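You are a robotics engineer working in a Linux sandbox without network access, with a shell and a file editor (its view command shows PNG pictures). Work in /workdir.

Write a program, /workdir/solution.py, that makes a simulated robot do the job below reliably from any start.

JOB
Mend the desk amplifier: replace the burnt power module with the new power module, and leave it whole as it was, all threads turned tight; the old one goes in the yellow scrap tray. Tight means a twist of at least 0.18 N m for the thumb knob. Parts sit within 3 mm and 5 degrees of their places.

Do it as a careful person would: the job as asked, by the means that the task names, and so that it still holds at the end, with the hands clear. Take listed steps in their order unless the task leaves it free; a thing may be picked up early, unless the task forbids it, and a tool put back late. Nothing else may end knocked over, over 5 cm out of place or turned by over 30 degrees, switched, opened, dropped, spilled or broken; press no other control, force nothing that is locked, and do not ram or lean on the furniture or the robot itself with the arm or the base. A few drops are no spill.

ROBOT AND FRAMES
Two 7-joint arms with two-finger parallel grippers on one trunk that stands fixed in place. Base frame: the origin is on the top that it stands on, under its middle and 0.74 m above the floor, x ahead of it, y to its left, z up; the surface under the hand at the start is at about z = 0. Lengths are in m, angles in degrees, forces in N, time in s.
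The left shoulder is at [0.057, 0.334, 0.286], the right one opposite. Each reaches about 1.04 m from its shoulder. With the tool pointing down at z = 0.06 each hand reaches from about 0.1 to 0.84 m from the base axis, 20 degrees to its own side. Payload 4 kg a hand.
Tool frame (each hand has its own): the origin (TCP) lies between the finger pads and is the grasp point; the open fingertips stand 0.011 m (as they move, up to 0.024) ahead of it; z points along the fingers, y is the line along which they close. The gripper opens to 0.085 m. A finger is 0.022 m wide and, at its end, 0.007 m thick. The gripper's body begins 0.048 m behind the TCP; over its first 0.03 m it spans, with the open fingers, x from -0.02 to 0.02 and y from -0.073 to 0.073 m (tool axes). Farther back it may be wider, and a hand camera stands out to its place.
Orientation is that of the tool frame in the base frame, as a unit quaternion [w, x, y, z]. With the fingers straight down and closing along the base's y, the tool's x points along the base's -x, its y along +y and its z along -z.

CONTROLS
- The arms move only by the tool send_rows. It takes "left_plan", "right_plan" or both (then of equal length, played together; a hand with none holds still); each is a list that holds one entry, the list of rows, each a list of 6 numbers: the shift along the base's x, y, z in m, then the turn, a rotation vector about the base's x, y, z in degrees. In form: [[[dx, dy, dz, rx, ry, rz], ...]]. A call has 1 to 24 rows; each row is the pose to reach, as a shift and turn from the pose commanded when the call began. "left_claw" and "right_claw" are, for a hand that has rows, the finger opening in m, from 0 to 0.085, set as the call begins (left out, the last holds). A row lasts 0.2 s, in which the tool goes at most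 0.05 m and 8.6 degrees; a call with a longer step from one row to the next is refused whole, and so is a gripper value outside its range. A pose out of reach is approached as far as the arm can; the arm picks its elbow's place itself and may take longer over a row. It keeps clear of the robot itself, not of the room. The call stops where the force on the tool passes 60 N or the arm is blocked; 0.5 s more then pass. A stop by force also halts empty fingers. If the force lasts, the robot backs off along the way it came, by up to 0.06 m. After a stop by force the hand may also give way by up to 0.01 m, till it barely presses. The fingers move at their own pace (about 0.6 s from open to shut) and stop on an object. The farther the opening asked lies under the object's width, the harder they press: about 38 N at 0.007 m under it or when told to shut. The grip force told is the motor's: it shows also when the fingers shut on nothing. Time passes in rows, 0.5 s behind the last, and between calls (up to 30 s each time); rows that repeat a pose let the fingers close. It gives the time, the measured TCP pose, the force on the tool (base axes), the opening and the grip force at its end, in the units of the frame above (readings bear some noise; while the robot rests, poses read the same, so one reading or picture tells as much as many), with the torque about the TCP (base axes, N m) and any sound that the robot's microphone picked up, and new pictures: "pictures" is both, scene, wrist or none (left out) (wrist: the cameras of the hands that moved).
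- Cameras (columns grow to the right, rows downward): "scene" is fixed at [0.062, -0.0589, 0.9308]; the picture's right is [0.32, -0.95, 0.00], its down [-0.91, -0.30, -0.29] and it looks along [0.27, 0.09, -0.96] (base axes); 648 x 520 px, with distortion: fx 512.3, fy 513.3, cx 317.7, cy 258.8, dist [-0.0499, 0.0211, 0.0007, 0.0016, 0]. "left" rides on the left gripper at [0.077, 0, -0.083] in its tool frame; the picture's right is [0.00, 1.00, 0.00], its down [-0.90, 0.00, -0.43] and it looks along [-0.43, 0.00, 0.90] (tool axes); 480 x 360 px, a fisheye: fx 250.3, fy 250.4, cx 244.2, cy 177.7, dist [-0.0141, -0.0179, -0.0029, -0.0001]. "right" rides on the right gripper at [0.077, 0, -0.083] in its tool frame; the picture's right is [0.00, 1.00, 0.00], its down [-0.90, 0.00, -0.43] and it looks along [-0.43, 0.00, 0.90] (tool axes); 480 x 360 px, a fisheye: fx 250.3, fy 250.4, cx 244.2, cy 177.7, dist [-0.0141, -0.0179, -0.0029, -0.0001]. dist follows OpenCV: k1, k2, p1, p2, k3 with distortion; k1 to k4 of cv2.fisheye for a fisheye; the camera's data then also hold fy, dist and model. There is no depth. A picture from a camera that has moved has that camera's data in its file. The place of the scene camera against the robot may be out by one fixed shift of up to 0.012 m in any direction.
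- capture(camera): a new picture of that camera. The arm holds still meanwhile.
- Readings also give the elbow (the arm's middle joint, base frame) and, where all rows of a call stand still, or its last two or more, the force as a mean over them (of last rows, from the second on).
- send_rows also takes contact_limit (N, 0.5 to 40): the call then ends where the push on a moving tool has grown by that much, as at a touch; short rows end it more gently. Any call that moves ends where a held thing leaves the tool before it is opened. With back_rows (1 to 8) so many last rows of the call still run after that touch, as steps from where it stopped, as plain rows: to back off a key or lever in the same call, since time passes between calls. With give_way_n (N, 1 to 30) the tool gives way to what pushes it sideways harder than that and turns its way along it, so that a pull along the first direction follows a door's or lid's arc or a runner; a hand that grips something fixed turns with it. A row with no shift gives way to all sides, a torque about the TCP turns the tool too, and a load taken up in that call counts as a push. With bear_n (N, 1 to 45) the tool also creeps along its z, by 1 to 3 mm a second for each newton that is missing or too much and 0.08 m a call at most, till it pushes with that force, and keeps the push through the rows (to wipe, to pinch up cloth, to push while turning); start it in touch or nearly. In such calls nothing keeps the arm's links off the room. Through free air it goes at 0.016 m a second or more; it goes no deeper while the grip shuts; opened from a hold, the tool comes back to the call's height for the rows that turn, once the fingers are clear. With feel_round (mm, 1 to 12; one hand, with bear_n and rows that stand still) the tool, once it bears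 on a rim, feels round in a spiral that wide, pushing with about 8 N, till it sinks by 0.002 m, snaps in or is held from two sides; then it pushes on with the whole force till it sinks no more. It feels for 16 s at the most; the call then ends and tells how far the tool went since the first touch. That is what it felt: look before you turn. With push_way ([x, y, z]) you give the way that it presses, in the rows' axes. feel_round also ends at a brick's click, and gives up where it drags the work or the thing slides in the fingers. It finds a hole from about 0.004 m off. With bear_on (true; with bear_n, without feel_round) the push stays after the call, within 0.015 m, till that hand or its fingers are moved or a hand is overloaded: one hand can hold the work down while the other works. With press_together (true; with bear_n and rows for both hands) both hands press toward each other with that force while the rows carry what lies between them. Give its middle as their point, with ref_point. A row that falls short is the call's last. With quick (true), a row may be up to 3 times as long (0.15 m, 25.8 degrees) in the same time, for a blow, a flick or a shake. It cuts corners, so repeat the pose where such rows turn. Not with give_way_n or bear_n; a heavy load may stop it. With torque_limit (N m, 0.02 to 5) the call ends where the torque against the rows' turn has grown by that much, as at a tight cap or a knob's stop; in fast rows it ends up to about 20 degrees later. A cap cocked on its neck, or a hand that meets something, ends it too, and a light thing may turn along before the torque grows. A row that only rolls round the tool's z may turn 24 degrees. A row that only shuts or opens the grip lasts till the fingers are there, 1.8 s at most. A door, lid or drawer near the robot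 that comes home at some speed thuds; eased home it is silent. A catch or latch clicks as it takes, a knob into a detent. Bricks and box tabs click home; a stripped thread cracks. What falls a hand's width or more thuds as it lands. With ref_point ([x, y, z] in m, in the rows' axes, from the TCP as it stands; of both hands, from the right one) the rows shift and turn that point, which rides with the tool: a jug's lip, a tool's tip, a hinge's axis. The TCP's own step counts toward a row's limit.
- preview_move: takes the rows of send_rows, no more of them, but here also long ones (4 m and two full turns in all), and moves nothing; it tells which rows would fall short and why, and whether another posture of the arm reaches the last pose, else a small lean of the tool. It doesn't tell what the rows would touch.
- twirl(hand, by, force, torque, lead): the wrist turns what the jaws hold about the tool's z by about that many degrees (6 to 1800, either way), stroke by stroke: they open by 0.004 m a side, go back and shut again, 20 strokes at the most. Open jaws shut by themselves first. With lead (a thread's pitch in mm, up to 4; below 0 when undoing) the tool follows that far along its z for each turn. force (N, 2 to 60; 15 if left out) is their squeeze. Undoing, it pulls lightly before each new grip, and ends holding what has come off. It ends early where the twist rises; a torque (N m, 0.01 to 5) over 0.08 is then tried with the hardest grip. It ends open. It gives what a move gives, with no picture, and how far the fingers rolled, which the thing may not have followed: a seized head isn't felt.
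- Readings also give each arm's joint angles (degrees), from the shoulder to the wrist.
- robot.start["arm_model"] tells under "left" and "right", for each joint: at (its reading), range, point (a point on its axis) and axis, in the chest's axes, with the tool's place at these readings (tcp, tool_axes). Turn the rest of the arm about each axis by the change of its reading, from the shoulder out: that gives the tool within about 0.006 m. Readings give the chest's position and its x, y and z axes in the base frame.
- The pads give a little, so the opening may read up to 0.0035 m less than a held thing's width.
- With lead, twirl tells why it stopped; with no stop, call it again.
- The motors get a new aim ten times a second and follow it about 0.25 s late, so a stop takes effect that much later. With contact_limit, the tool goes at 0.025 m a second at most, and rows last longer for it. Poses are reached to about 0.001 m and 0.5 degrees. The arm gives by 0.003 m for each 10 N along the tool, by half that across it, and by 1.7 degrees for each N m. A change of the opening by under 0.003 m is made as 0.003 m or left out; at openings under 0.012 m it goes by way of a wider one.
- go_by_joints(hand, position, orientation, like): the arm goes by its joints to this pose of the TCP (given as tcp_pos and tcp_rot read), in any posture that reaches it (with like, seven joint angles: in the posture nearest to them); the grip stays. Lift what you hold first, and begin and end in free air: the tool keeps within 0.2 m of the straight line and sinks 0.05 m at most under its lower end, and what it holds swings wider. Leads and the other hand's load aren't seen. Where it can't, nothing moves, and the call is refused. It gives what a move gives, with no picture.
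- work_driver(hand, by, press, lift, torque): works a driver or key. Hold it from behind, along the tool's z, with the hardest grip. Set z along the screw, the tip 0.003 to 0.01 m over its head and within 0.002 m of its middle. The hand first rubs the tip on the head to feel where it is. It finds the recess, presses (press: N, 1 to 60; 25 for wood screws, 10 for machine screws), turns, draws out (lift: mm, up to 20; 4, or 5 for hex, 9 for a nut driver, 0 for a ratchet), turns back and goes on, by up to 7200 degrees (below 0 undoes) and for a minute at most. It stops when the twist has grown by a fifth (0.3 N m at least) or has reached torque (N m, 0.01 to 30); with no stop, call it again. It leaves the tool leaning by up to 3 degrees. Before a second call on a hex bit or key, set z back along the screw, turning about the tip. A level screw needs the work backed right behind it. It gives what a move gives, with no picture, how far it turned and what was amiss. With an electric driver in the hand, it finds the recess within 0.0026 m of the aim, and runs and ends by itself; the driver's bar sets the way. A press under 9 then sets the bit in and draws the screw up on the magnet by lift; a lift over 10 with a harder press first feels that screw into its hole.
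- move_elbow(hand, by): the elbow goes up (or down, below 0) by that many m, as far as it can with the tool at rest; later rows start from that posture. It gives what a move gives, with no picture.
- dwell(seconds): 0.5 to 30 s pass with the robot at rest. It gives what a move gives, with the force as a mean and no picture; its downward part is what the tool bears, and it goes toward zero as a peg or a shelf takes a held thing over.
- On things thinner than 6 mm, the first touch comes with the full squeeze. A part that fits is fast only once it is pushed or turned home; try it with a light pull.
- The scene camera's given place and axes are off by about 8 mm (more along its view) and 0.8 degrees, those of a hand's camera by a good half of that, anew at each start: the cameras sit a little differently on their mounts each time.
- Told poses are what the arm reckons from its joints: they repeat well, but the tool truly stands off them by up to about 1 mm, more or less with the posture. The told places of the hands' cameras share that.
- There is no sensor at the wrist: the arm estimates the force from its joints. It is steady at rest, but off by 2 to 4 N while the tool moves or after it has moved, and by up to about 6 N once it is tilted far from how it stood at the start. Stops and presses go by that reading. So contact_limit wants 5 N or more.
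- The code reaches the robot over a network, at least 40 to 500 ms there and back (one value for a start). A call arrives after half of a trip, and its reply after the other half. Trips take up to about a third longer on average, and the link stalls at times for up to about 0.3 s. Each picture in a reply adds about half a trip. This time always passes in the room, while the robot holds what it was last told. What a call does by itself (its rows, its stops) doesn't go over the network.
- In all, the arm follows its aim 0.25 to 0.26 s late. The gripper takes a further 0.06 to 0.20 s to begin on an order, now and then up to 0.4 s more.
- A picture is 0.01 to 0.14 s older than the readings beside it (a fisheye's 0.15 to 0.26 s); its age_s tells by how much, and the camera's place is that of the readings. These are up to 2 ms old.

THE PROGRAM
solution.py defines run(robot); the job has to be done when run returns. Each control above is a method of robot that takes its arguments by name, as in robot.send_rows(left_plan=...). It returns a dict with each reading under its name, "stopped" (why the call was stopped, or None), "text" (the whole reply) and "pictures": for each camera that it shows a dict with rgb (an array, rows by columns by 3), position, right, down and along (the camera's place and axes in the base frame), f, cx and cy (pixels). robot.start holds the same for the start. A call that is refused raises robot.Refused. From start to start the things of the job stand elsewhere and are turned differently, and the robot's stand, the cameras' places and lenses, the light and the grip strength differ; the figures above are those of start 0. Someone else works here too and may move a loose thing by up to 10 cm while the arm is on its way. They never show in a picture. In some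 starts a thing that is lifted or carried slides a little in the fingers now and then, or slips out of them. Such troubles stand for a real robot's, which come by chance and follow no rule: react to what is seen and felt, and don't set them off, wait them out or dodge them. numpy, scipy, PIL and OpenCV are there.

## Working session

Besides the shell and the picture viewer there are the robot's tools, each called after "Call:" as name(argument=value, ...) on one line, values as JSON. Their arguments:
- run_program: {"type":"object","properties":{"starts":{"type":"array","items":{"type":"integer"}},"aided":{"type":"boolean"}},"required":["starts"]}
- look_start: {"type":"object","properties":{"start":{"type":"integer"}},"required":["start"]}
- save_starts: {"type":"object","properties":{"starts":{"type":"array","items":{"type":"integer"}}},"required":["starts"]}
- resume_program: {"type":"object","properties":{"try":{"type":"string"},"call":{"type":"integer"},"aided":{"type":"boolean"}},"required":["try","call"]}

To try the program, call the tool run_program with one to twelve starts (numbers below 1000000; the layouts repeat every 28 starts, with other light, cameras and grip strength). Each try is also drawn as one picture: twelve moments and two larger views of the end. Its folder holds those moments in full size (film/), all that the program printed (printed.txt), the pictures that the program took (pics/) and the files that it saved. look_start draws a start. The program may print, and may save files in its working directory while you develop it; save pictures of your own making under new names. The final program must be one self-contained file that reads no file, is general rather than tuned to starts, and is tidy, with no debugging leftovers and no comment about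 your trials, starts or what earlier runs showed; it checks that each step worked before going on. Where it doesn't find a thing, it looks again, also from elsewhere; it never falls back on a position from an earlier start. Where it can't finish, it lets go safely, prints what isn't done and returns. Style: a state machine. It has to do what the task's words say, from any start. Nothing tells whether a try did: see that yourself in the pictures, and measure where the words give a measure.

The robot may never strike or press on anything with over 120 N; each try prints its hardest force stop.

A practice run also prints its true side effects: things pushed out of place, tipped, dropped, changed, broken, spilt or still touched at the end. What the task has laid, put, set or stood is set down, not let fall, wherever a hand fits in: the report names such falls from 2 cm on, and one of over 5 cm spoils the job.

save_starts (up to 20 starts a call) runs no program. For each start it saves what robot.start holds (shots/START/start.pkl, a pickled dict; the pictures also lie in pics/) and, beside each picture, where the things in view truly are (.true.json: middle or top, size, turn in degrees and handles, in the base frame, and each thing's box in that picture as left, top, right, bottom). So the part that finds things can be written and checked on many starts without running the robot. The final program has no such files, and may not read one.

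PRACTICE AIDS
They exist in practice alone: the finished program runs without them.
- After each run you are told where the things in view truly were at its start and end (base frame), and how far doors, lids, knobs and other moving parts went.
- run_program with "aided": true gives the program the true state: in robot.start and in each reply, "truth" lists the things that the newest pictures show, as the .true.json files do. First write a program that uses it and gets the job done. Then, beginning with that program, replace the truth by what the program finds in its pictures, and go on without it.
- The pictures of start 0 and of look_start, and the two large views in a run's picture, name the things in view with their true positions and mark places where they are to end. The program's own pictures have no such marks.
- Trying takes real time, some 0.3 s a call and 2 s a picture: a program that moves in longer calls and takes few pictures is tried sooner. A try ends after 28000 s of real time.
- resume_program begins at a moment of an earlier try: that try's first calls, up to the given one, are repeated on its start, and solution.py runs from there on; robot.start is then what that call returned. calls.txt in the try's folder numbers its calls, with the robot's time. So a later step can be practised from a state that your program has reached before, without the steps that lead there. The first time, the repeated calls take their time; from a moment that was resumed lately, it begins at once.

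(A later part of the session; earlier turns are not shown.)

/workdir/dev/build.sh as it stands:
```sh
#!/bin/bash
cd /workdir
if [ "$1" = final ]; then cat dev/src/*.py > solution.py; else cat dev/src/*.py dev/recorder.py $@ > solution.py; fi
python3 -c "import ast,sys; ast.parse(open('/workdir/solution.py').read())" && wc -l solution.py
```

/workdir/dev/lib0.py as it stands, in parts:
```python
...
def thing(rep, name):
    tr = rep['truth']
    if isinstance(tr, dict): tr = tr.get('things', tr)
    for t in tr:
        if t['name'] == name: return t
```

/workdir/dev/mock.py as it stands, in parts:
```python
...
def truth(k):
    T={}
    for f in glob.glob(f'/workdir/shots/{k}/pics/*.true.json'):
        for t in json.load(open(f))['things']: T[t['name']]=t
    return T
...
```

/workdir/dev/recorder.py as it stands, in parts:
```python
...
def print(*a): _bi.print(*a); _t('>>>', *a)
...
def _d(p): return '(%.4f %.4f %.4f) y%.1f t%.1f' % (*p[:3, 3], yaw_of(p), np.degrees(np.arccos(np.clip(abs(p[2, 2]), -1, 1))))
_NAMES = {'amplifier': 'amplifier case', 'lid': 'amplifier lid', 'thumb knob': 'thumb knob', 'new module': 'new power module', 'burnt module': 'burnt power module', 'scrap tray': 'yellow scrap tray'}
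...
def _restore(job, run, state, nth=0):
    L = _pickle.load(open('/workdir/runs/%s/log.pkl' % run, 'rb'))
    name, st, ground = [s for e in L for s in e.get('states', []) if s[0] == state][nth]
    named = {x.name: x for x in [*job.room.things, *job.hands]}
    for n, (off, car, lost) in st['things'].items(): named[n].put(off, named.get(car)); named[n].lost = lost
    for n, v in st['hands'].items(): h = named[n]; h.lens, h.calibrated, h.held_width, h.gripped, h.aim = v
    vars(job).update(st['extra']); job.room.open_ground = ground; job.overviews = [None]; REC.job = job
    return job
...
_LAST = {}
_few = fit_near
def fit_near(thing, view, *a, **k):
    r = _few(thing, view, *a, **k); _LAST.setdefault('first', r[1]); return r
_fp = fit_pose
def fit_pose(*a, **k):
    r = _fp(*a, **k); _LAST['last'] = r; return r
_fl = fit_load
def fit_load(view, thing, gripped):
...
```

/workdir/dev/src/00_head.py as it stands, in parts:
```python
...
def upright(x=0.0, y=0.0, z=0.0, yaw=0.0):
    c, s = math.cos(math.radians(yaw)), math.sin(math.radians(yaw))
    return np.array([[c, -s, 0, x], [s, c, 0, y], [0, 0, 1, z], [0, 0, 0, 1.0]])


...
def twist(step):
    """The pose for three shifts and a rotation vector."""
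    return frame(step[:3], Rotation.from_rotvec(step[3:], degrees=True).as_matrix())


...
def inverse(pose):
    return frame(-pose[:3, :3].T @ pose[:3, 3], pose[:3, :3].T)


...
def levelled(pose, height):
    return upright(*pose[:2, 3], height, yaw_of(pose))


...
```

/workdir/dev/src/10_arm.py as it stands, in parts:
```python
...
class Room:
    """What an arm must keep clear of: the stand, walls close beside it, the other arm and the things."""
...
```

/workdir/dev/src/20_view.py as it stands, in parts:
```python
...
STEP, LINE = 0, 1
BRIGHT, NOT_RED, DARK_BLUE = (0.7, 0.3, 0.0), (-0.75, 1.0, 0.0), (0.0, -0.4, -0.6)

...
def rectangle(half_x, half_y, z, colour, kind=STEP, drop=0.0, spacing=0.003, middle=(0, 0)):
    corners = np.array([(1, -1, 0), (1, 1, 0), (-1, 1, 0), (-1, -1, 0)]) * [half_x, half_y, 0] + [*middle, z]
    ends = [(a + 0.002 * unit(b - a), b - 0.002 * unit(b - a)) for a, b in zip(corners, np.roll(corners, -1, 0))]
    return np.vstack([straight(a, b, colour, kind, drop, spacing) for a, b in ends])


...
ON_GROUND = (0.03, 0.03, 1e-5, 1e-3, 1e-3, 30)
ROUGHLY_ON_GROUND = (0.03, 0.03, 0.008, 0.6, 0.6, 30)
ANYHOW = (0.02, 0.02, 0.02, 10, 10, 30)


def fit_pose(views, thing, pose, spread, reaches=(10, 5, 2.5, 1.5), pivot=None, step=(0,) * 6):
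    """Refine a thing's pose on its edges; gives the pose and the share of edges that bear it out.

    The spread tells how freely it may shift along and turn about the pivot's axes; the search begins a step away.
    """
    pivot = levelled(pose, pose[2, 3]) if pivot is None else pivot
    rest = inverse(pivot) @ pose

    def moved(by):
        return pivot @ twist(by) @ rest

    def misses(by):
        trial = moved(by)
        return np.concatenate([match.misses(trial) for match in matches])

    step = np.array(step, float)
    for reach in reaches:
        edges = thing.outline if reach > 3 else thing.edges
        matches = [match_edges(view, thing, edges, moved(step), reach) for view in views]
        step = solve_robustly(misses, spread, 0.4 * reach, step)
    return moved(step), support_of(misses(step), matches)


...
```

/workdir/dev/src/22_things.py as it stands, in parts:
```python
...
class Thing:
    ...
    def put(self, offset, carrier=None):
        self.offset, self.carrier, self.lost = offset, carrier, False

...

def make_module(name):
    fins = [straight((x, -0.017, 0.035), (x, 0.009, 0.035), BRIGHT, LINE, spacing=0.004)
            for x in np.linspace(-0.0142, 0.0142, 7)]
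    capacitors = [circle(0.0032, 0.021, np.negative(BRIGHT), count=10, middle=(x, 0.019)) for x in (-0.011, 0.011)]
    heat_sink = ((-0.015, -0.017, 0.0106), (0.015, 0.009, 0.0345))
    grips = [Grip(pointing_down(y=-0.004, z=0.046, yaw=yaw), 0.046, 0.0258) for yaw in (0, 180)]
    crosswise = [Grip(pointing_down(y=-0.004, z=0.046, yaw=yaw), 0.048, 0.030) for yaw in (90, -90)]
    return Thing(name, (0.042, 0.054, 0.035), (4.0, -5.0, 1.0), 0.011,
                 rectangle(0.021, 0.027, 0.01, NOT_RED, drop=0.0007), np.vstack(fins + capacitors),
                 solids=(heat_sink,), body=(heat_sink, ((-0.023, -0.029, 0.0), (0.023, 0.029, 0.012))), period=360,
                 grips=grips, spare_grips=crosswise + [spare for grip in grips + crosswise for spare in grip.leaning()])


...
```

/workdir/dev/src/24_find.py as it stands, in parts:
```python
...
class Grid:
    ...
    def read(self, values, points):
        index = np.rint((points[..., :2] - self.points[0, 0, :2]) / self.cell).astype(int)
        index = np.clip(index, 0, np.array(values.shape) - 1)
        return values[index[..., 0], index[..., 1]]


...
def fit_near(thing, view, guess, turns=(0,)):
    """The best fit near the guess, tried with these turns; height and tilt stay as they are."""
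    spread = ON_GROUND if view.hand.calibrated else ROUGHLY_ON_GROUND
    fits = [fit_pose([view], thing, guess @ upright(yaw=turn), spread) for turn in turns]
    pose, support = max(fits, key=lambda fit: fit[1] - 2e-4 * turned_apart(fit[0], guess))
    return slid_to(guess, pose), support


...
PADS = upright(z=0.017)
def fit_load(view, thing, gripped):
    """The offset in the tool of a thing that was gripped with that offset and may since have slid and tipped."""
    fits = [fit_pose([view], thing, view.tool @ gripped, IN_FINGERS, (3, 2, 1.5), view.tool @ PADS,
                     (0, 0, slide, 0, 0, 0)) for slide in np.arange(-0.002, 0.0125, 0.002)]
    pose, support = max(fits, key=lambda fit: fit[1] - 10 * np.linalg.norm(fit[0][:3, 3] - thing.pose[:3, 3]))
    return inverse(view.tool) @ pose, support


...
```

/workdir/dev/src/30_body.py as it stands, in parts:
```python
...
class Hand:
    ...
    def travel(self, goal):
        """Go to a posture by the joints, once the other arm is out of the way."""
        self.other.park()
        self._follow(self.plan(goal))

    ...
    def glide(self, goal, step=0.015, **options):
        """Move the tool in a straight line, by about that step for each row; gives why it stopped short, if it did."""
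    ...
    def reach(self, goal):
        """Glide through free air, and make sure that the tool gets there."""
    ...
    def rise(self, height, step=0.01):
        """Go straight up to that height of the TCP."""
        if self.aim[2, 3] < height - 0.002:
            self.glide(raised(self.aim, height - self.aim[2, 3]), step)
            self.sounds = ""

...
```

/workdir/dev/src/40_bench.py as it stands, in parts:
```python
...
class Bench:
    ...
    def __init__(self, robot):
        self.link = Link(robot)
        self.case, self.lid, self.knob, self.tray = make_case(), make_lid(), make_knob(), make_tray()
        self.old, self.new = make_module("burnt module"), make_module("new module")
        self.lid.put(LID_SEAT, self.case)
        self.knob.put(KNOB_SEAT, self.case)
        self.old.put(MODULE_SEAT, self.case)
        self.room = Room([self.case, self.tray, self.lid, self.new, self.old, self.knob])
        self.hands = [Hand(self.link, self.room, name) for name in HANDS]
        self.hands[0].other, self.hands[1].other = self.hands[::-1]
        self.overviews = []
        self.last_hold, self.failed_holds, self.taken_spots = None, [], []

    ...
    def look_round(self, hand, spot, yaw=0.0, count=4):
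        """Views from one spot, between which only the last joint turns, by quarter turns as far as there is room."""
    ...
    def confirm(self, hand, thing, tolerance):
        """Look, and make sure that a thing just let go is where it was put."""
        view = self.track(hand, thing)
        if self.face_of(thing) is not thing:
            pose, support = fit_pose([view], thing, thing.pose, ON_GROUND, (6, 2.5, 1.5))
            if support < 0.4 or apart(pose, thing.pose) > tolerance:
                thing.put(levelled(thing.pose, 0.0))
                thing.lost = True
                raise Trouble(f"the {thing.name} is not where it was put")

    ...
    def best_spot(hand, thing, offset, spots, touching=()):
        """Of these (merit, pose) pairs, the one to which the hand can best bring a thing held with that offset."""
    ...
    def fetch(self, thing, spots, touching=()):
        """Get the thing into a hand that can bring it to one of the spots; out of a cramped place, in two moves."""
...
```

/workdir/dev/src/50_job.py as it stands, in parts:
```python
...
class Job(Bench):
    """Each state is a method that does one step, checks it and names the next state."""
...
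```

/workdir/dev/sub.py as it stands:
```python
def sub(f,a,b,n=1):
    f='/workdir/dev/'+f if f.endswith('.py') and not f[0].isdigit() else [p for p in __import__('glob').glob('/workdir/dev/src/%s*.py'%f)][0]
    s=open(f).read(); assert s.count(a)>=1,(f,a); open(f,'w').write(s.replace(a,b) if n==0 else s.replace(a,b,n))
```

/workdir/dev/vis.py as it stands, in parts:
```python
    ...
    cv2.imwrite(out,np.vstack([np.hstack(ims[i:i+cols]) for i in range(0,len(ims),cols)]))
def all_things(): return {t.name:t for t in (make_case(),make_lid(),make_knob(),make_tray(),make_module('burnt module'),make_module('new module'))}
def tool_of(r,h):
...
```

View /workdir/tmp/m1.png

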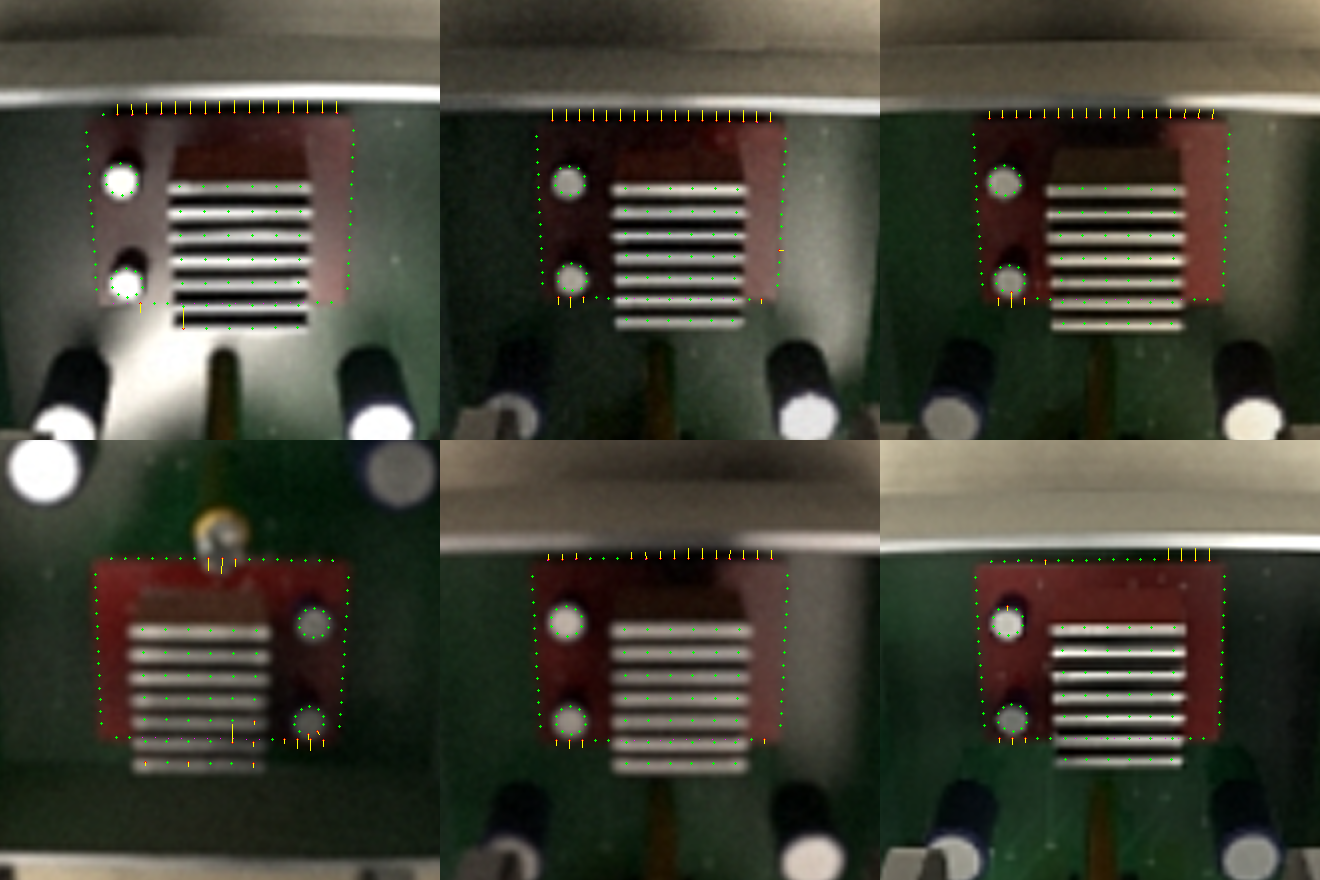

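```bash
cd /workdir && python3 - <<'E'
exec(open('/workdir/dev/sub.py').read())
sub('20','BRIGHT, NOT_RED, DARK_BLUE = (0.7, 0.3, 0.0), (-0.75, 1.0, 0.0), (0.0, -0.4, -0.6)','BRIGHT, DARK_BLUE = (0.7, 0.3, 0.0), (0.0, -0.4, -0.6)\nNOT_RED, NOT_DARK_RED = (-1.0, 0.8, 0.2), (-0.6, 1.0, 0.0)')
sub('22','def make_module(name):','def make_module(name, board):')
sub('22','rectangle(0.021, 0.027, 0.01, NOT_RED, drop=0.0007)','rectangle(0.021, 0.027, 0.01, board, drop=0.0007)')
sub('40','make_module("burnt module"), make_module("new module")','make_module("burnt module", NOT_DARK_RED), make_module("new module", NOT_RED)')
sub('vis.py',"make_module('burnt module'),make_module('new module')","make_module('burnt module',NOT_DARK_RED),make_module('new module',NOT_RED)")
sub('20','def fit_pose(views, thing, pose, spread, reaches=(10, 5, 2.5, 1.5), pivot=None, step=(0,) * 6):','def fit_pose(views, thing, pose, spread, reaches, pivot=None, step=(0,) * 6):')
sub('20','''ANYHOW = (0.02, 0.02, 0.02, 10, 10, 30)
''','''ANYHOW = (0.02, 0.02, 0.02, 10, 10, 30)
WIDE, NARROW = (10, 5, 2.5, 1.5), (3, 2, 1.5)       # pixels to search, round after round
''')
sub('24','''    fits = [fit_pose([view], thing, guess @ upright(yaw=turn), spread) for turn in turns]''','''    fits = [fit_pose([view], thing, guess @ upright(yaw=turn), spread, reaches)
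            for turn in turns for reaches in (WIDE, NARROW)]''')
sub('24','''IN_FINGERS, (3, 2, 1.5), view.tool @ PADS,
                     (0, 0, slide, 0, 0, 0)) for slide''','''IN_FINGERS, NARROW, view.tool @ PADS, (0, 0, slide, 0, 0, 0))
            for slide''')
sub('40','fit_pose([view], thing, thing.pose, ON_GROUND, (6, 2.5, 1.5))','fit_near(thing, view, thing.pose)')
sub('recorder.py',"""    r = _few(thing, view, *a, **k); _LAST.setdefault('first', r[1]); return r
_fp = fit_pose
def fit_pose(*a, **k):
    r = _fp(*a, **k); _LAST['last'] = r; return r
""","""    r = _few(thing, view, *a, **k); _LAST.setdefault('first', r[1]); _LAST['last'] = r; return r
""")
E
grep "=====" runs/022_start29/trace.txt runs/022_start33/trace.txt | cut -c1-70; cat > tmp/drop.py <<'E'

def _truth(thing):
    t = REC.truth[_NAMES[thing.name]]; return t, upright(*t['centre'][:2], t['foot_top_z'][0], t['yaw'])
def _drop(job, thing, rel, base, move=(0, 0), tilt=(0, 0)):
    """take the thing, hold it at base @ rel, open the fingers (moving), look round"""
    Room.standing0 = getattr(Room, 'standing0', Room.standing)
    if thing.carrier is None and thing.pose[2, 3] > 0.002: Room.standing = lambda s, but=(): []
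    pose = base @ rel @ twist([0, 0, 0, *tilt, 0])
    spots = [(0.0, pose @ upright(yaw=y)) for y in ((0, 180) if thing.period else range(0, 360, 90))]
    hand = job.fetch(thing, spots, job.room.things)
    _, pose, stance = job.best_spot(hand, thing, thing.offset, spots, job.room.things)
    Room.standing = Room.standing0
    hand.travel(stance.posture); hand.reach(pose @ inverse(thing.offset))
    thing.put(levelled(pose, 0)); thing.lost = True
    hand.glide(upright(*move) @ hand.aim, 0.012, **{hand.name + '_claw': hand.held_width + 0.012})
    hand.glide(hand.aim); hand.rise(0.17)
    REC.tag = 'FALL:' + thing.name
    job.look_round(hand, (*pose[:2, 3], 0.2)); REC.tag = ''
    t, p = _truth(thing); r = inverse(base) @ p
    _bi.print(thing.name, 'from', _d(rel), '->', _d(r), 'tilt', t['tilt'], t['foot_top_z'], 'call', len(REC.log) - 1)
    if t['tilt'] < 4:
        thing.put(p); return True
def _try(*a, **k):
    try: return _drop(*a, **k)
    except Trouble as e: _bi.print('trouble', e)
E
cat > tmp/x1.py <<'E'
def _run(robot):
    j = _restore(Job(robot), '022_start29', 'LID_OFF'); c = j.case.pose; U = upright
    for rel, mv in ((U(0.0, 0.14, 0.16), (0.04, 0)), (U(0.0, -0.13, 0.12), (0, 0.03)), (U(0.0005, 0, 0.095), (0, 0)), (U(0.003, 0, 0.095), (0, 0)), (U(0.0, 0.03, 0.12), (0, 0)), (U(0.05, 0.0, 0.13), (0, 0)), (U(0.028, 0.02, 0.12), (0, 0)), (U(0.075, 0.0, 0.13), (0, 0))):
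        if not _try(j, j.knob, rel, c, mv): break
E
dev/build.sh tmp/drop.py tmp/x1.py
```

```text
runs/022_start29/trace.txt:[0 0s] ===== SURVEY
runs/022_start29/trace.txt:[35 92s] ===== KNOB_OFF
runs/022_start29/trace.txt:[55 321s] ===== LID_OFF
runs/022_start29/trace.txt:[76 360s] ===== OLD_OUT
runs/022_start29/trace.txt:[99 395s] ===== NEW_IN
runs/022_start29/trace.txt:[126 440s] ===== LID_ON
runs/022_start29/trace.txt:[152 482s] ===== KNOB_ON
runs/022_start29/trace.txt:[173 511s] ===== TIGHTEN
runs/022_start29/trace.txt:[185 696s] ===== CLEAR
runs/022_start33/trace.txt:[0 0s] ===== SURVEY
runs/022_start33/trace.txt:[35 91s] ===== KNOB_OFF
runs/022_start33/trace.txt:[58 340s] ===== LID_OFF
runs/022_start33/trace.txt:[79 382s] ===== OLD_OUT
runs/022_start33/trace.txt:[107 423s] ===== NEW_IN
runs/022_start33/trace.txt:[134 466s] ===== LID_ON
runs/022_start33/trace.txt:[155 503s] ===== KNOB_ON
runs/022_start33/trace.txt:[176 530s] ===== TIGHTEN
runs/022_start33/trace.txt:[192 724s] ===== CLEAR
1723 solution.py
```

```bash
cd /workdir && ls dev dev/src tmp | head -120 && wc -l dev/src/* && cat tmp/drop.py tmp/x1.py && cat dev/build.sh
```

```text
dev:
build.sh
cam0.py
contacts.sh
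e1.py
e2.py
kin0.py
lib0.py
mock.py
mont.py
recorder.py
slides.py
src
sub.py
t1.py
t2.py
t_plan.py
vis.py

dev/src:
00_head.py
10_arm.py
20_view.py
22_things.py
24_find.py
30_body.py
40_bench.py
50_job.py

tmp:
a.py
bench1.py
bench2.py
c1.py
c2.py
c3.py
c4.py
c5.py
cases.pkl
d1.py
d2.py
d3.py
d4.py
drop.py
f1.py
f2.py
g1.py
g2.py
g3.py
geo.py
h1.py
k1.py
k2.py
k3.py
k4.py
leaf.png
m.png
m0.png
m1.png
m12.png
m18.png
m2.png
m24.png
m6.png
o1.py
o2.py
o3.py
o4.py
o5.py
o6.py
o7.py
r1.py
sets.pkl
src_020
w.png
x1.py
  110 dev/src/00_head.py
  160 dev/src/10_arm.py
  219 dev/src/20_view.py
  127 dev/src/22_things.py
  145 dev/src/24_find.py
  292 dev/src/30_body.py
  319 dev/src/40_bench.py
  225 dev/src/50_job.py
 1597 total

def _truth(thing):
    t = REC.truth[_NAMES[thing.name]]; return t, upright(*t['centre'][:2], t['foot_top_z'][0], t['yaw'])
def _drop(job, thing, rel, base, move=(0, 0), tilt=(0, 0)):
    """take the thing, hold it at base @ rel, open the fingers (moving), look round"""
    Room.standing0 = getattr(Room, 'standing0', Room.standing)
    if thing.carrier is None and thing.pose[2, 3] > 0.002: Room.standing = lambda s, but=(): []
    pose = base @ rel @ twist([0, 0, 0, *tilt, 0])
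    spots = [(0.0, pose @ upright(yaw=y)) for y in ((0, 180) if thing.period else range(0, 360, 90))]
    hand = job.fetch(thing, spots, job.room.things)
    _, pose, stance = job.best_spot(hand, thing, thing.offset, spots, job.room.things)
    Room.standing = Room.standing0
    hand.travel(stance.posture); hand.reach(pose @ inverse(thing.offset))
    thing.put(levelled(pose, 0)); thing.lost = True
    hand.glide(upright(*move) @ hand.aim, 0.012, **{hand.name + '_claw': hand.held_width + 0.012})
    hand.glide(hand.aim); hand.rise(0.17)
    REC.tag = 'FALL:' + thing.name
    job.look_round(hand, (*pose[:2, 3], 0.2)); REC.tag = ''
    t, p = _truth(thing); r = inverse(base) @ p
    _bi.print(thing.name, 'from', _d(rel), '->', _d(r), 'tilt', t['tilt'], t['foot_top_z'], 'call', len(REC.log) - 1)
    if t['tilt'] < 4:
        thing.put(p); return True
def _try(*a, **k):
    try: return _drop(*a, **k)
    except Trouble as e: _bi.print('trouble', e)
def _run(robot):
    j = _restore(Job(robot), '022_start29', 'LID_OFF'); c = j.case.pose; U = upright
    for rel, mv in ((U(0.0, 0.14, 0.16), (0.04, 0)), (U(0.0, -0.13, 0.12), (0, 0.03)), (U(0.0005, 0, 0.095), (0, 0)), (U(0.003, 0, 0.095), (0, 0)), (U(0.0, 0.03, 0.12), (0, 0)), (U(0.05, 0.0, 0.13), (0, 0)), (U(0.028, 0.02, 0.12), (0, 0)), (U(0.075, 0.0, 0.13), (0, 0))):
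        if not _try(j, j.knob, rel, c, mv): break
#!/bin/bash
cd /workdir
if [ "$1" = final ]; then cat dev/src/*.py > solution.py; else cat dev/src/*.py dev/recorder.py $@ > solution.py; fi
python3 -c "import ast,sys; ast.parse(open('/workdir/solution.py').read())" && wc -l solution.py
```

```bash
cd /workdir && cat dev/src/00_head.py dev/src/10_arm.py dev/src/20_view.py
```

```text
"""Mend the desk amplifier: swap its burnt power module for the new one.

The job runs as a state machine (class Job): knob off, lid off, old module into
the tray, new module in, lid on, knob tight, hands clear.  Things are found with
the hand cameras, every move is checked against a model of the room, and every
step is verified before the next one begins.

Lengths are in metres and angles in degrees.  A pose is a 4 x 4 matrix in the
base frame; a thing's own frame stands upright under the middle of its foot.
"""
import math
from dataclasses import dataclass, field
from enum import Enum

import cv2
import numpy as np
from scipy.spatial.transform import Rotation

HANDS = ("left", "right")


class Trouble(Exception):
    """A step did not come out as it should."""


class Refusal(Trouble):
    """The robot would not carry out a call."""


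class Moved(Trouble):
    """A thing was found away from where the hand was heading."""


# ---------------------------------------------------------------- geometry

FACE_DOWN = np.diag([-1.0, 1.0, -1.0, 1.0])


def upright(x=0.0, y=0.0, z=0.0, yaw=0.0):
    c, s = math.cos(math.radians(yaw)), math.sin(math.radians(yaw))
    return np.array([[c, -s, 0, x], [s, c, 0, y], [0, 0, 1, z], [0, 0, 0, 1.0]])


def pointing_down(x=0.0, y=0.0, z=0.0, yaw=0.0):
    return upright(x, y, z, yaw) @ FACE_DOWN


def frame(position, axes):
    pose = np.eye(4)
    pose[:3, :3], pose[:3, 3] = axes, position
    return pose


def twist(step):
    """The pose for three shifts and a rotation vector."""
    return frame(step[:3], Rotation.from_rotvec(step[3:], degrees=True).as_matrix())


def raised(pose, height):
    return upright(z=height) @ pose


def inverse(pose):
    return frame(-pose[:3, :3].T @ pose[:3, 3], pose[:3, :3].T)


def placed(pose, points):
    return np.asarray(points) @ pose[:3, :3].T + pose[:3, 3]


def yaw_of(pose):
    return math.degrees(math.atan2(-pose[0, 1], pose[1, 1]))


def wrapped(angle, period=360.0):
    return (angle + period / 2) % period - period / 2


def apart(a, b):
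    """Level distance between two poses."""
    return float(np.hypot(*(a[:2, 3] - b[:2, 3])))


def turned_apart(a, b):
    return abs(wrapped(yaw_of(a) - yaw_of(b)))


def levelled(pose, height):
    return upright(*pose[:2, 3], height, yaw_of(pose))


def slid_to(pose, target):
    """The pose shifted and turned to the target as if on a level surface: its height and tilt stay."""
    return levelled(target, 0.0) @ inverse(levelled(pose, 0.0)) @ pose


def tilt_of(pose):
    return math.degrees(math.acos(np.clip(pose[2, 2], -1, 1)))


def unit(vectors):
    return vectors / np.maximum(np.linalg.norm(vectors, axis=-1, keepdims=True), 1e-12)


def fingertip_lead(opening):
    """How far the fingertips stand ahead of the TCP."""
    return float(np.interp(opening, [0.015, 0.028, 0.05, 0.075, 0.085],
                           [0.0242, 0.0225, 0.020, 0.0136, 0.011]))


# ---------------------------------------------------------------- arms and room

class Arm:
    """Kinematics of one arm, for many postures at a time."""

    def __init__(self, start, hand):
        model = start["arm_model"][hand]
        chest = frame(start["chest position"], np.array(start["chest axes"]).T)
        self.rest = np.array(model["at"])
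        self.low, self.high = np.array(model["range"]).T
        self.points = placed(chest, model["point"])
        self.axes = unit(np.array(model["axis"]) @ chest[:3, :3].T)
        tool_axes = Rotation.from_matrix(np.array(model["tool_axes"]).T).as_matrix()
        self.tool = chest @ frame(model["tcp"], tool_axes)
        joints, axes, tool = (part[0] for part in self.chain(np.zeros(7)))
        self.signs = np.sign(axes[np.arange(7), [2, 1, 2, 1, 2, 1, 2]])
        self.shoulder = np.array([*joints[0, :2], joints[1, 2]])
        self.upper, self.fore, self.wrist = np.diff([*joints[[1, 3, 5], 2], tool[2, 3]])
        self.upright_axes = tool[:3, :3]

    def chain(self, postures):
        """Joint places, joint axes and tool poses."""
        turns = np.radians(np.atleast_2d(postures) - self.rest)
        count = len(turns)
        turned, moved = np.tile(np.eye(3), (count, 1, 1)), np.zeros((count, 3))
        joints, axes = np.empty((count, 7, 3)), np.empty((count, 7, 3))
        for i, (point, axis) in enumerate(zip(self.points, self.axes)):
            joints[:, i], axes[:, i] = turned @ point + moved, turned @ axis
            turned = turned @ Rotation.from_rotvec(turns[:, i, None] * axis).as_matrix()
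            moved = joints[:, i] - turned @ point
        tools = np.tile(np.eye(4), (count, 1, 1))
        tools[:, :3, :3], tools[:, :3, 3] = turned, moved
        return joints, axes, tools @ self.tool

    def nearer(self, postures, goals):
        """One least-motion step toward the goal poses, and how far off they were."""
        joints, axes, tools = self.chain(postures)
        spin = goals[:, :3, :3] @ tools[:, :3, :3].transpose(0, 2, 1)
        error = np.hstack([goals[:, :3, 3] - tools[:, :3, 3], Rotation.from_matrix(spin).as_rotvec()])
        jacobian = np.concatenate([np.cross(axes, tools[:, None, :3, 3] - joints), axes], axis=2)
        step = error[:, None] @ np.linalg.pinv(jacobian, rcond=1e-3)
        return postures + np.degrees(step[:, 0]), np.linalg.norm(error, axis=1)

    def solve(self, goals, swivels):
        """Postures for tool poses with the elbow swung aside by the swivels; NaN where there is none."""
        goals = np.broadcast_to(goals, (len(swivels), 4, 4))
        reach = goals[:, :3, 3] - self.wrist * goals[:, :3, 2] - self.shoulder
        span = np.clip(np.linalg.norm(reach, axis=1, keepdims=True), 0.2, self.upper + self.fore - 0.01)
        ahead = unit(reach)
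        aside = unit(np.cross([0, 0, 1], ahead))
        swing = np.radians(swivels)[:, None]
        out = np.cos(swing) * np.cross(ahead, aside) + np.sin(swing) * aside
        along = (self.upper ** 2 - self.fore ** 2 + span ** 2) / (2 * span)
        elbow = along * ahead + np.sqrt(self.upper ** 2 - along ** 2) * out
        upper, fore = unit(elbow), unit(span * ahead - elbow)
        hinge = unit(np.cross(upper, fore))
        at_shoulder = np.stack([np.cross(hinge, upper), hinge, upper], axis=2)
        at_elbow = np.stack([np.cross(hinge, fore), hinge, fore], axis=2)
        at_wrist = at_elbow.transpose(0, 2, 1) @ goals[:, :3, :3] @ self.upright_axes.T
        bend = np.arccos(np.clip(np.sum(upper * fore, axis=1), -1, 1))
        postures = np.degrees(np.column_stack([self._roll_bend_roll(at_shoulder), bend,
                                               self._roll_bend_roll(at_wrist)])) * self.signs
        for _ in range(4):
            postures, miss = self.nearer(postures, goals)
        postures = wrapped(postures)
        postures[(miss > 5e-4) | (self.slack(postures) < 0)] = np.nan
        return postures

    @staticmethod
    def _roll_bend_roll(axes):
        return np.column_stack([np.arctan2(axes[:, 1, 2], axes[:, 0, 2]),
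                                np.arccos(np.clip(axes[:, 2, 2], -1, 1)),
                                np.arctan2(axes[:, 2, 1], -axes[:, 2, 0])])

    def slack(self, postures):
        """Degrees left to the nearest joint limit."""
        return np.minimum(postures - self.low, self.high - postures).min(axis=-1)

    def parked(self):
        """Leaning back with the hand held high, out of the other arm's way."""
        side = np.sign(self.shoulder[1])
        return np.array([-2.0 * side, -25, 0, 70, 0, 70, 0]) * self.signs

    def balls(self, postures, opening, load=None):
        """Centres and radii of balls that cover the arm; the first nine cover foot and upper arm."""
        joints, axes, tools = self.chain(postures)
        shoulder, elbow, wrist = joints[:, 1], joints[:, 3], joints[:, 5]
        links = [(np.broadcast_to([*self.shoulder[:2], z], elbow.shape), 0.047)
                 for z in (0.05, 0.09, 0.13, 0.17, 0.22)]
        links += [(shoulder + t * (elbow - shoulder), r) for t, r in
                  ((0, 0.062), (0.2, 0.052), (0.4, 0.05), (0.6, 0.05), (0.8, 0.055), (1, 0.07))]
        links += [(elbow + t * (wrist - elbow), r) for t, r in
                  ((0.25, 0.055), (0.45, 0.047), (0.65, 0.042), (0.82, 0.045), (1, 0.055))]
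        hand = self._hand_balls(opening)
        if load is not None:
            hand = np.vstack([hand, load])
        in_base = hand[:, :3] @ tools[:, :3, :3].transpose(0, 2, 1) + tools[:, None, :3, 3]
        centres = np.concatenate([np.stack([centre for centre, _ in links], axis=1), in_base], axis=1)
        return centres, np.concatenate([[radius for _, radius in links], hand[:, 3]])

    @staticmethod
    def _hand_balls(opening):
        half, tip = opening / 2, fingertip_lead(opening)
        balls = [(0, 0, z, 0.041) for z in (-0.25, -0.2, -0.16, -0.12)]
        balls += [(0.082, 0, -0.095, 0.022), (0.045, 0, -0.11, 0.022), (-0.04, 0, -0.11, 0.027)]
        for side in (-1, 1):
            balls += [(0.055, side * 0.025, -0.16, 0.025), (0, side * 0.02, -0.08, 0.03),
                      (0, side * 0.053, tip - 0.102, 0.018), (0, side * (half + 0.019), tip - 0.056, 0.015)]
            for x in (-0.006, 0.006):
                balls += [(x, side * (half + 0.003), tip - 0.005, 0.005),
                          (x, side * (half + 0.006), tip - 0.027, 0.007)]
        return np.array(balls)


def box_distance(points, pose, size):
    """Signed distance from a box that stands at this pose."""
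    half = np.array(size) / 2
    beyond = np.abs(placed(inverse(pose), points) - [0, 0, half[2]]) - half
    return np.linalg.norm(np.maximum(beyond, 0), axis=-1) + np.minimum(beyond.max(axis=-1), 0)


class Room:
    """What an arm must keep clear of: the stand, walls close beside it, the other arm and the things."""

    SIDE_WALL, BACK_WALL = 0.45, -0.35
    PLATE, PLATE_SIZE = upright(x=-0.028, z=0.088), (0.196, 0.05, 0.022)
    MAST = (((0, 0, 0), (0, 0, 0.05), 0.048),
            ((0, 0, 0.1), (-0.155, 0, 0.75), 0.027),
            ((-0.155, 0, 0.75), (-0.12, 0, 0.9), 0.06))
    CLUTTER_HEIGHT, CLUTTER_SLOPE = 0.27, 0.3

    def __init__(self, things):
        self.things = things
        self.open_ground = None

    def standing(self, but=()):
        """The things whose own place on the table is known."""
        left_out = [thing.base for thing in but]
        return [thing for thing in self.things if thing.carrier is None and not thing.lost and thing not in left_out]

    def clearances(self, centres, radii, other_arm, touching=()):
        """Per posture the gap to: left wall, right wall, stand and arms, table and things, unknown clutter."""
        far, size = centres[:, 9:], radii[9:]
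        x, y, z = np.moveaxis(far, 2, 0)
        stand = [x - self.BACK_WALL, box_distance(far, self.PLATE, self.PLATE_SIZE)]
        for a, b, radius in self.MAST:
            way = np.subtract(b, a)
            share = np.clip((far - a) @ way / (way @ way), 0, 1)
            stand.append(np.linalg.norm(far - a - share[..., None] * way, axis=2) - radius)
        stand.append((np.linalg.norm(far[:, :, None] - other_arm[0], axis=3) - other_arm[1]).min(axis=2) - 0.008)
        own = (np.linalg.norm(far[:, :, None] - centres[:, None, :8], axis=3) - radii[:8]).min(axis=2)
        stand.append(own)
        things = [z + 0.01] + [box_distance(far, thing.pose, thing.size) for thing in self.standing(touching)]
        clutter = z - self.CLUTTER_HEIGHT
        if self.open_ground is not None:
            clutter = np.maximum(clutter, GROUND.read(self.open_ground, far) + self.CLUTTER_SLOPE * z)
        gaps = (self.SIDE_WALL - y, self.SIDE_WALL + y, np.min(stand, axis=0), np.min(things, axis=0), clutter)
        return np.stack([(gap - size).min(axis=1) for gap in gaps], axis=1)


# ---------------------------------------------------------------- seeing

def hidden_by(eye, points, pose, boxes):
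    """Which points a box (low corner, high corner, in the pose's frame) hides from the eye."""
    back = inverse(pose)
    start = placed(back, eye)
    ray = placed(back, points) - start
    ray[np.abs(ray) < 1e-9] = 1e-9
    hidden = np.zeros(len(ray), bool)
    for low, high in boxes:
        a, b = (low - start) / ray, (high - start) / ray
        enter, leave = np.minimum(a, b).max(axis=1), np.maximum(a, b).min(axis=1)
        hidden |= (enter < leave) & (enter < 0.995) & (leave > 0)
    return hidden


class View:
    """A picture from a hand's fisheye camera."""

    def __init__(self, picture, hand):
        self.hand, self.tool = hand, hand.pose
        self.rgb = np.asarray(picture["rgb"], np.float32)
        self.focal = np.array([picture["f"], picture["fy"]])
        self.centre = np.array([picture["cx"], picture["cy"]])
        self.bend = picture["dist"]
        half, tip = hand.opening / 2, fingertip_lead(hand.opening)
        self.gripper = [((-0.04, -0.06, -0.2), (0.028, 0.06, -0.048))]
        for side in (-1, 1):
            for x, inner, outer, front in ((0.014, -0.003, 0.011, 0.002), (0.02, -0.001, 0.02, -0.025),
                                           (0.022, -0.001, 0.075 - half, -0.04)):
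                near, far = sorted((side * (half + inner), side * (half + outer)))
                self.gripper.append(((-x, near, -0.08), (x, far, tip + front)))
        self.load = hand.load
        self.load_pose = None if hand.load is None else hand.load.pose

    @property
    def camera(self):
        return self.tool @ self.hand.lens

    def pixels(self, points, camera=None):
        x, y, z = placed(inverse(self.camera if camera is None else camera), points).T
        off_axis = np.maximum(np.hypot(x, y), 1e-9)
        angle = np.arctan2(off_axis, z)
        radius = angle * (1 + sum(k * angle ** (2 * n + 2) for n, k in enumerate(self.bend)))
        return self.centre + self.focal * np.column_stack([x, y]) * (radius / off_axis)[:, None]

    def shows(self, points, owner=None):
        """Which points are in the picture, and not behind the gripper or a load other than their owner."""
        camera, spots = self.camera, self.pixels(points)
        height, width = self.rgb.shape[:2]
        seen = np.all((spots > 4) & (spots < [width - 5, height - 5]), axis=1)
        seen &= unit(points - camera[:3, 3]) @ camera[:3, 2] > math.cos(math.radians(56))
        seen &= ~hidden_by(camera[:3, 3], points, self.tool, self.gripper)
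        if self.load not in (None, owner):
            seen &= ~hidden_by(camera[:3, 3], points, self.load_pose, self.load.body)
        return seen

    def colours(self, spots):
        """Colours at a two-dimensional array of picture places."""
        return cv2.remap(self.rgb, spots.astype(np.float32), None, cv2.INTER_CUBIC, borderMode=cv2.BORDER_REPLICATE)


STEP, LINE = 0, 1
BRIGHT, DARK_BLUE = (0.7, 0.3, 0.0), (0.0, -0.4, -0.6)
NOT_RED, NOT_DARK_RED = (-1.0, 0.8, 0.2), (-0.6, 1.0, 0.0)


def marks(points, outward, colour, kind=STEP, drop=0.0):
    """Rows that describe an edge: where it runs, and that this mix of colours rises outward or peaks on it.

    With a drop the edge is that of a wall so high: seen from outside, the wall's foot makes the outline.
    """
    points = np.asarray(points, float)
    rest = np.broadcast_to([*colour, kind, drop], (len(points), 5))
    return np.hstack([points, np.broadcast_to(outward, points.shape), rest])


def straight(a, b, colour, kind=STEP, drop=0.0, spacing=0.003):
    """An edge from a to b; outward is to its right, seen from above."""
    way = np.subtract(b, a)
    count = max(2, round(np.linalg.norm(way) / spacing))
    points = a + way * np.linspace(0.5 / count, 1 - 0.5 / count, count)[:, None]
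    return marks(points, unit(np.cross(way, [0, 0, 1])), colour, kind, drop)


def rectangle(half_x, half_y, z, colour, kind=STEP, drop=0.0, spacing=0.003, middle=(0, 0)):
    corners = np.array([(1, -1, 0), (1, 1, 0), (-1, 1, 0), (-1, -1, 0)]) * [half_x, half_y, 0] + [*middle, z]
    ends = [(a + 0.002 * unit(b - a), b - 0.002 * unit(b - a)) for a, b in zip(corners, np.roll(corners, -1, 0))]
    return np.vstack([straight(a, b, colour, kind, drop, spacing) for a, b in ends])


def circle(radius, z, colour, drop=0.0, count=24, middle=(0, 0)):
    angles = np.linspace(0, 2 * np.pi, count, endpoint=False)
    outward = np.column_stack([np.cos(angles), np.sin(angles), np.zeros(count)])
    return marks(radius * outward + [*middle, z], outward, colour, drop=drop)


@dataclass
class Match:
    """Edge points of a thing, and where a picture shows them."""
    view: View
    points: np.ndarray
    spots: np.ndarray
    normals: np.ndarray
    expected: int

    def misses(self, pose, camera=None):
        return np.sum((self.view.pixels(placed(pose, self.points), camera) - self.spots) * self.normals, axis=1)


def support_of(misses, matches):
    """The share of the edge points in view that lie where they should."""
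    return np.sum(np.abs(misses) < 0.9) / max(sum(match.expected for match in matches), 12)


def match_edges(view, thing, edges, pose, reach):
    """Search the picture across each edge, up to reach pixels from where the pose puts it."""
    eye = view.camera[:3, 3]
    points, outward = edges[:, :3].copy(), edges[:, 3:6]
    facing = np.sum((placed(inverse(pose), eye) - points) * outward, axis=1) > 0
    points[:, 2] -= edges[:, 10] * facing
    world = placed(pose, points)
    seen = view.shows(world, thing) & ~hidden_by(eye, world, pose, thing.solids)
    edges, points, outward, world = edges[seen], points[seen], outward[seen], world[seen]
    if not len(points):
        return Match(view, points, np.zeros((0, 2)), np.zeros((0, 2)), 0)
    spots = view.pixels(world)
    along = unit(view.pixels(placed(pose, points + 5e-4 * np.cross([0, 0, 1], outward))) - spots)
    normals = along[:, ::-1] * [1, -1]
    normals *= np.sign(np.sum((view.pixels(placed(pose, points + 5e-4 * outward)) - spots) * normals, axis=1))[:, None]
    taps = np.arange(-3.5, 3.6, 0.5)
    offsets = np.arange(-reach - 4, reach + 4.1, 0.5)
    across = spots[:, None] + offsets[:, None] * normals[:, None]
    colours = sum(view.colours(across + shift * along[:, None]) for shift in (-1.2, 0, 1.2)) / 3
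    windows = np.lib.stride_tricks.sliding_window_view(np.einsum("nkc,nc->nk", colours, edges[:, 6:9]), len(taps), 1)
    bell = np.exp(-taps ** 2 / 2)
    step, line = taps * bell, (1 - taps ** 2) * bell
    line -= line.mean()
    kernels = np.array([2 * kernel / np.abs(kernel).sum() for kernel in (step, line)])
    response = np.einsum("nkt,nt->nk", windows, kernels[edges[:, 9].astype(int)])
    offsets = offsets[len(taps) // 2 + 1:-(len(taps) // 2 + 1)]
    before, middle, after = response[:, :-2], response[:, 1:-1], response[:, 2:]
    peaks = np.where((middle > before) & (middle >= after), middle, 0) * np.exp(-(offsets / reach) ** 2)
    pick = np.arange(len(points)), peaks.argmax(axis=1)
    found = (peaks[pick] > 0) & (middle[pick] > 1.5 + 0.025 * colours.mean(axis=(1, 2)))
    curve = np.minimum(before[pick] - 2 * middle[pick] + after[pick], -1e-6)
    offset = offsets[pick[1]] + 0.25 * (before[pick] - after[pick]) / curve
    return Match(view, points[found], (spots + offset[:, None] * normals)[found], normals[found], len(points))


def solve_robustly(misses, spread, scale, guess=None):
    """Parameters that bring the misses (pixels) to zero; they are expected within spread of zero."""
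    spread = np.asarray(spread, float)
    units = np.zeros(len(spread)) if guess is None else guess / spread
    now = misses(units * spread)
    slopes = np.column_stack([(misses((units + 1e-3 * row) * spread) - now) * 1e3 for row in np.eye(len(spread))])
    base = now - slopes @ units
    for width in scale * np.array([8, 4, 2, 1, 1, 1]):
        weights = 1 / (1 + ((base + slopes @ units) / width) ** 2) ** 2
        weighted = slopes.T * weights
        units = np.linalg.solve(weighted @ slopes + np.eye(len(spread)), -weighted @ base)
    return units * spread


ON_GROUND = (0.03, 0.03, 1e-5, 1e-3, 1e-3, 30)
ROUGHLY_ON_GROUND = (0.03, 0.03, 0.008, 0.6, 0.6, 30)
ANYHOW = (0.02, 0.02, 0.02, 10, 10, 30)
WIDE, NARROW = (10, 5, 2.5, 1.5), (3, 2, 1.5)       # pixels to search, round after round


def fit_pose(views, thing, pose, spread, reaches, pivot=None, step=(0,) * 6):
    """Refine a thing's pose on its edges; gives the pose and the share of edges that bear it out.

    The spread tells how freely it may shift along and turn about the pivot's axes; the search begins a step away.
    """
    pivot = levelled(pose, pose[2, 3]) if pivot is None else pivot
    rest = inverse(pivot) @ pose

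    def moved(by):
        return pivot @ twist(by) @ rest

    def misses(by):
        trial = moved(by)
        return np.concatenate([match.misses(trial) for match in matches])

    step = np.array(step, float)
    for reach in reaches:
        edges = thing.outline if reach > 3 else thing.edges
        matches = [match_edges(view, thing, edges, moved(step), reach) for view in views]
        step = solve_robustly(misses, spread, 0.4 * reach, step)
    return moved(step), support_of(misses(step), matches)


def fit_lens(thing, stations):
    """How the camera truly sits on the hand, and the share of edges that bear it out.

    Each station is a rough pose of the thing, and views of it between which the hand only turned about its axis.
    """
    lens = stations[0][1][0].hand.lens
    spread = [0.006] * 3 + [0.6] * 3 + [0.02, 0.02, 5e-4, 0.2, 0.2, 10] * len(stations)
    numbers, matches = [], []
    for number, (pose, views) in enumerate(stations):
        for view in views:
            own = fit_pose([view], thing, pose, ROUGHLY_ON_GROUND, (14, 8, 4, 2.5))[0]
            numbers.append(number)
            matches.append(match_edges(view, thing, thing.edges, own, 1.5))

    def misses(values):
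        trial = lens @ twist(values[:6])
        poses = [pose @ twist(step) for (pose, _), step in zip(stations, values[6:].reshape(-1, 6))]
        return np.concatenate([match.misses(poses[number], match.view.tool @ trial)
                               for number, match in zip(numbers, matches)])

    values = None
    for scale in (6, 1.5, 0.7):
        values = solve_robustly(misses, spread, scale, values)
    return lens @ twist(values[:6]), support_of(misses(values), matches)
```

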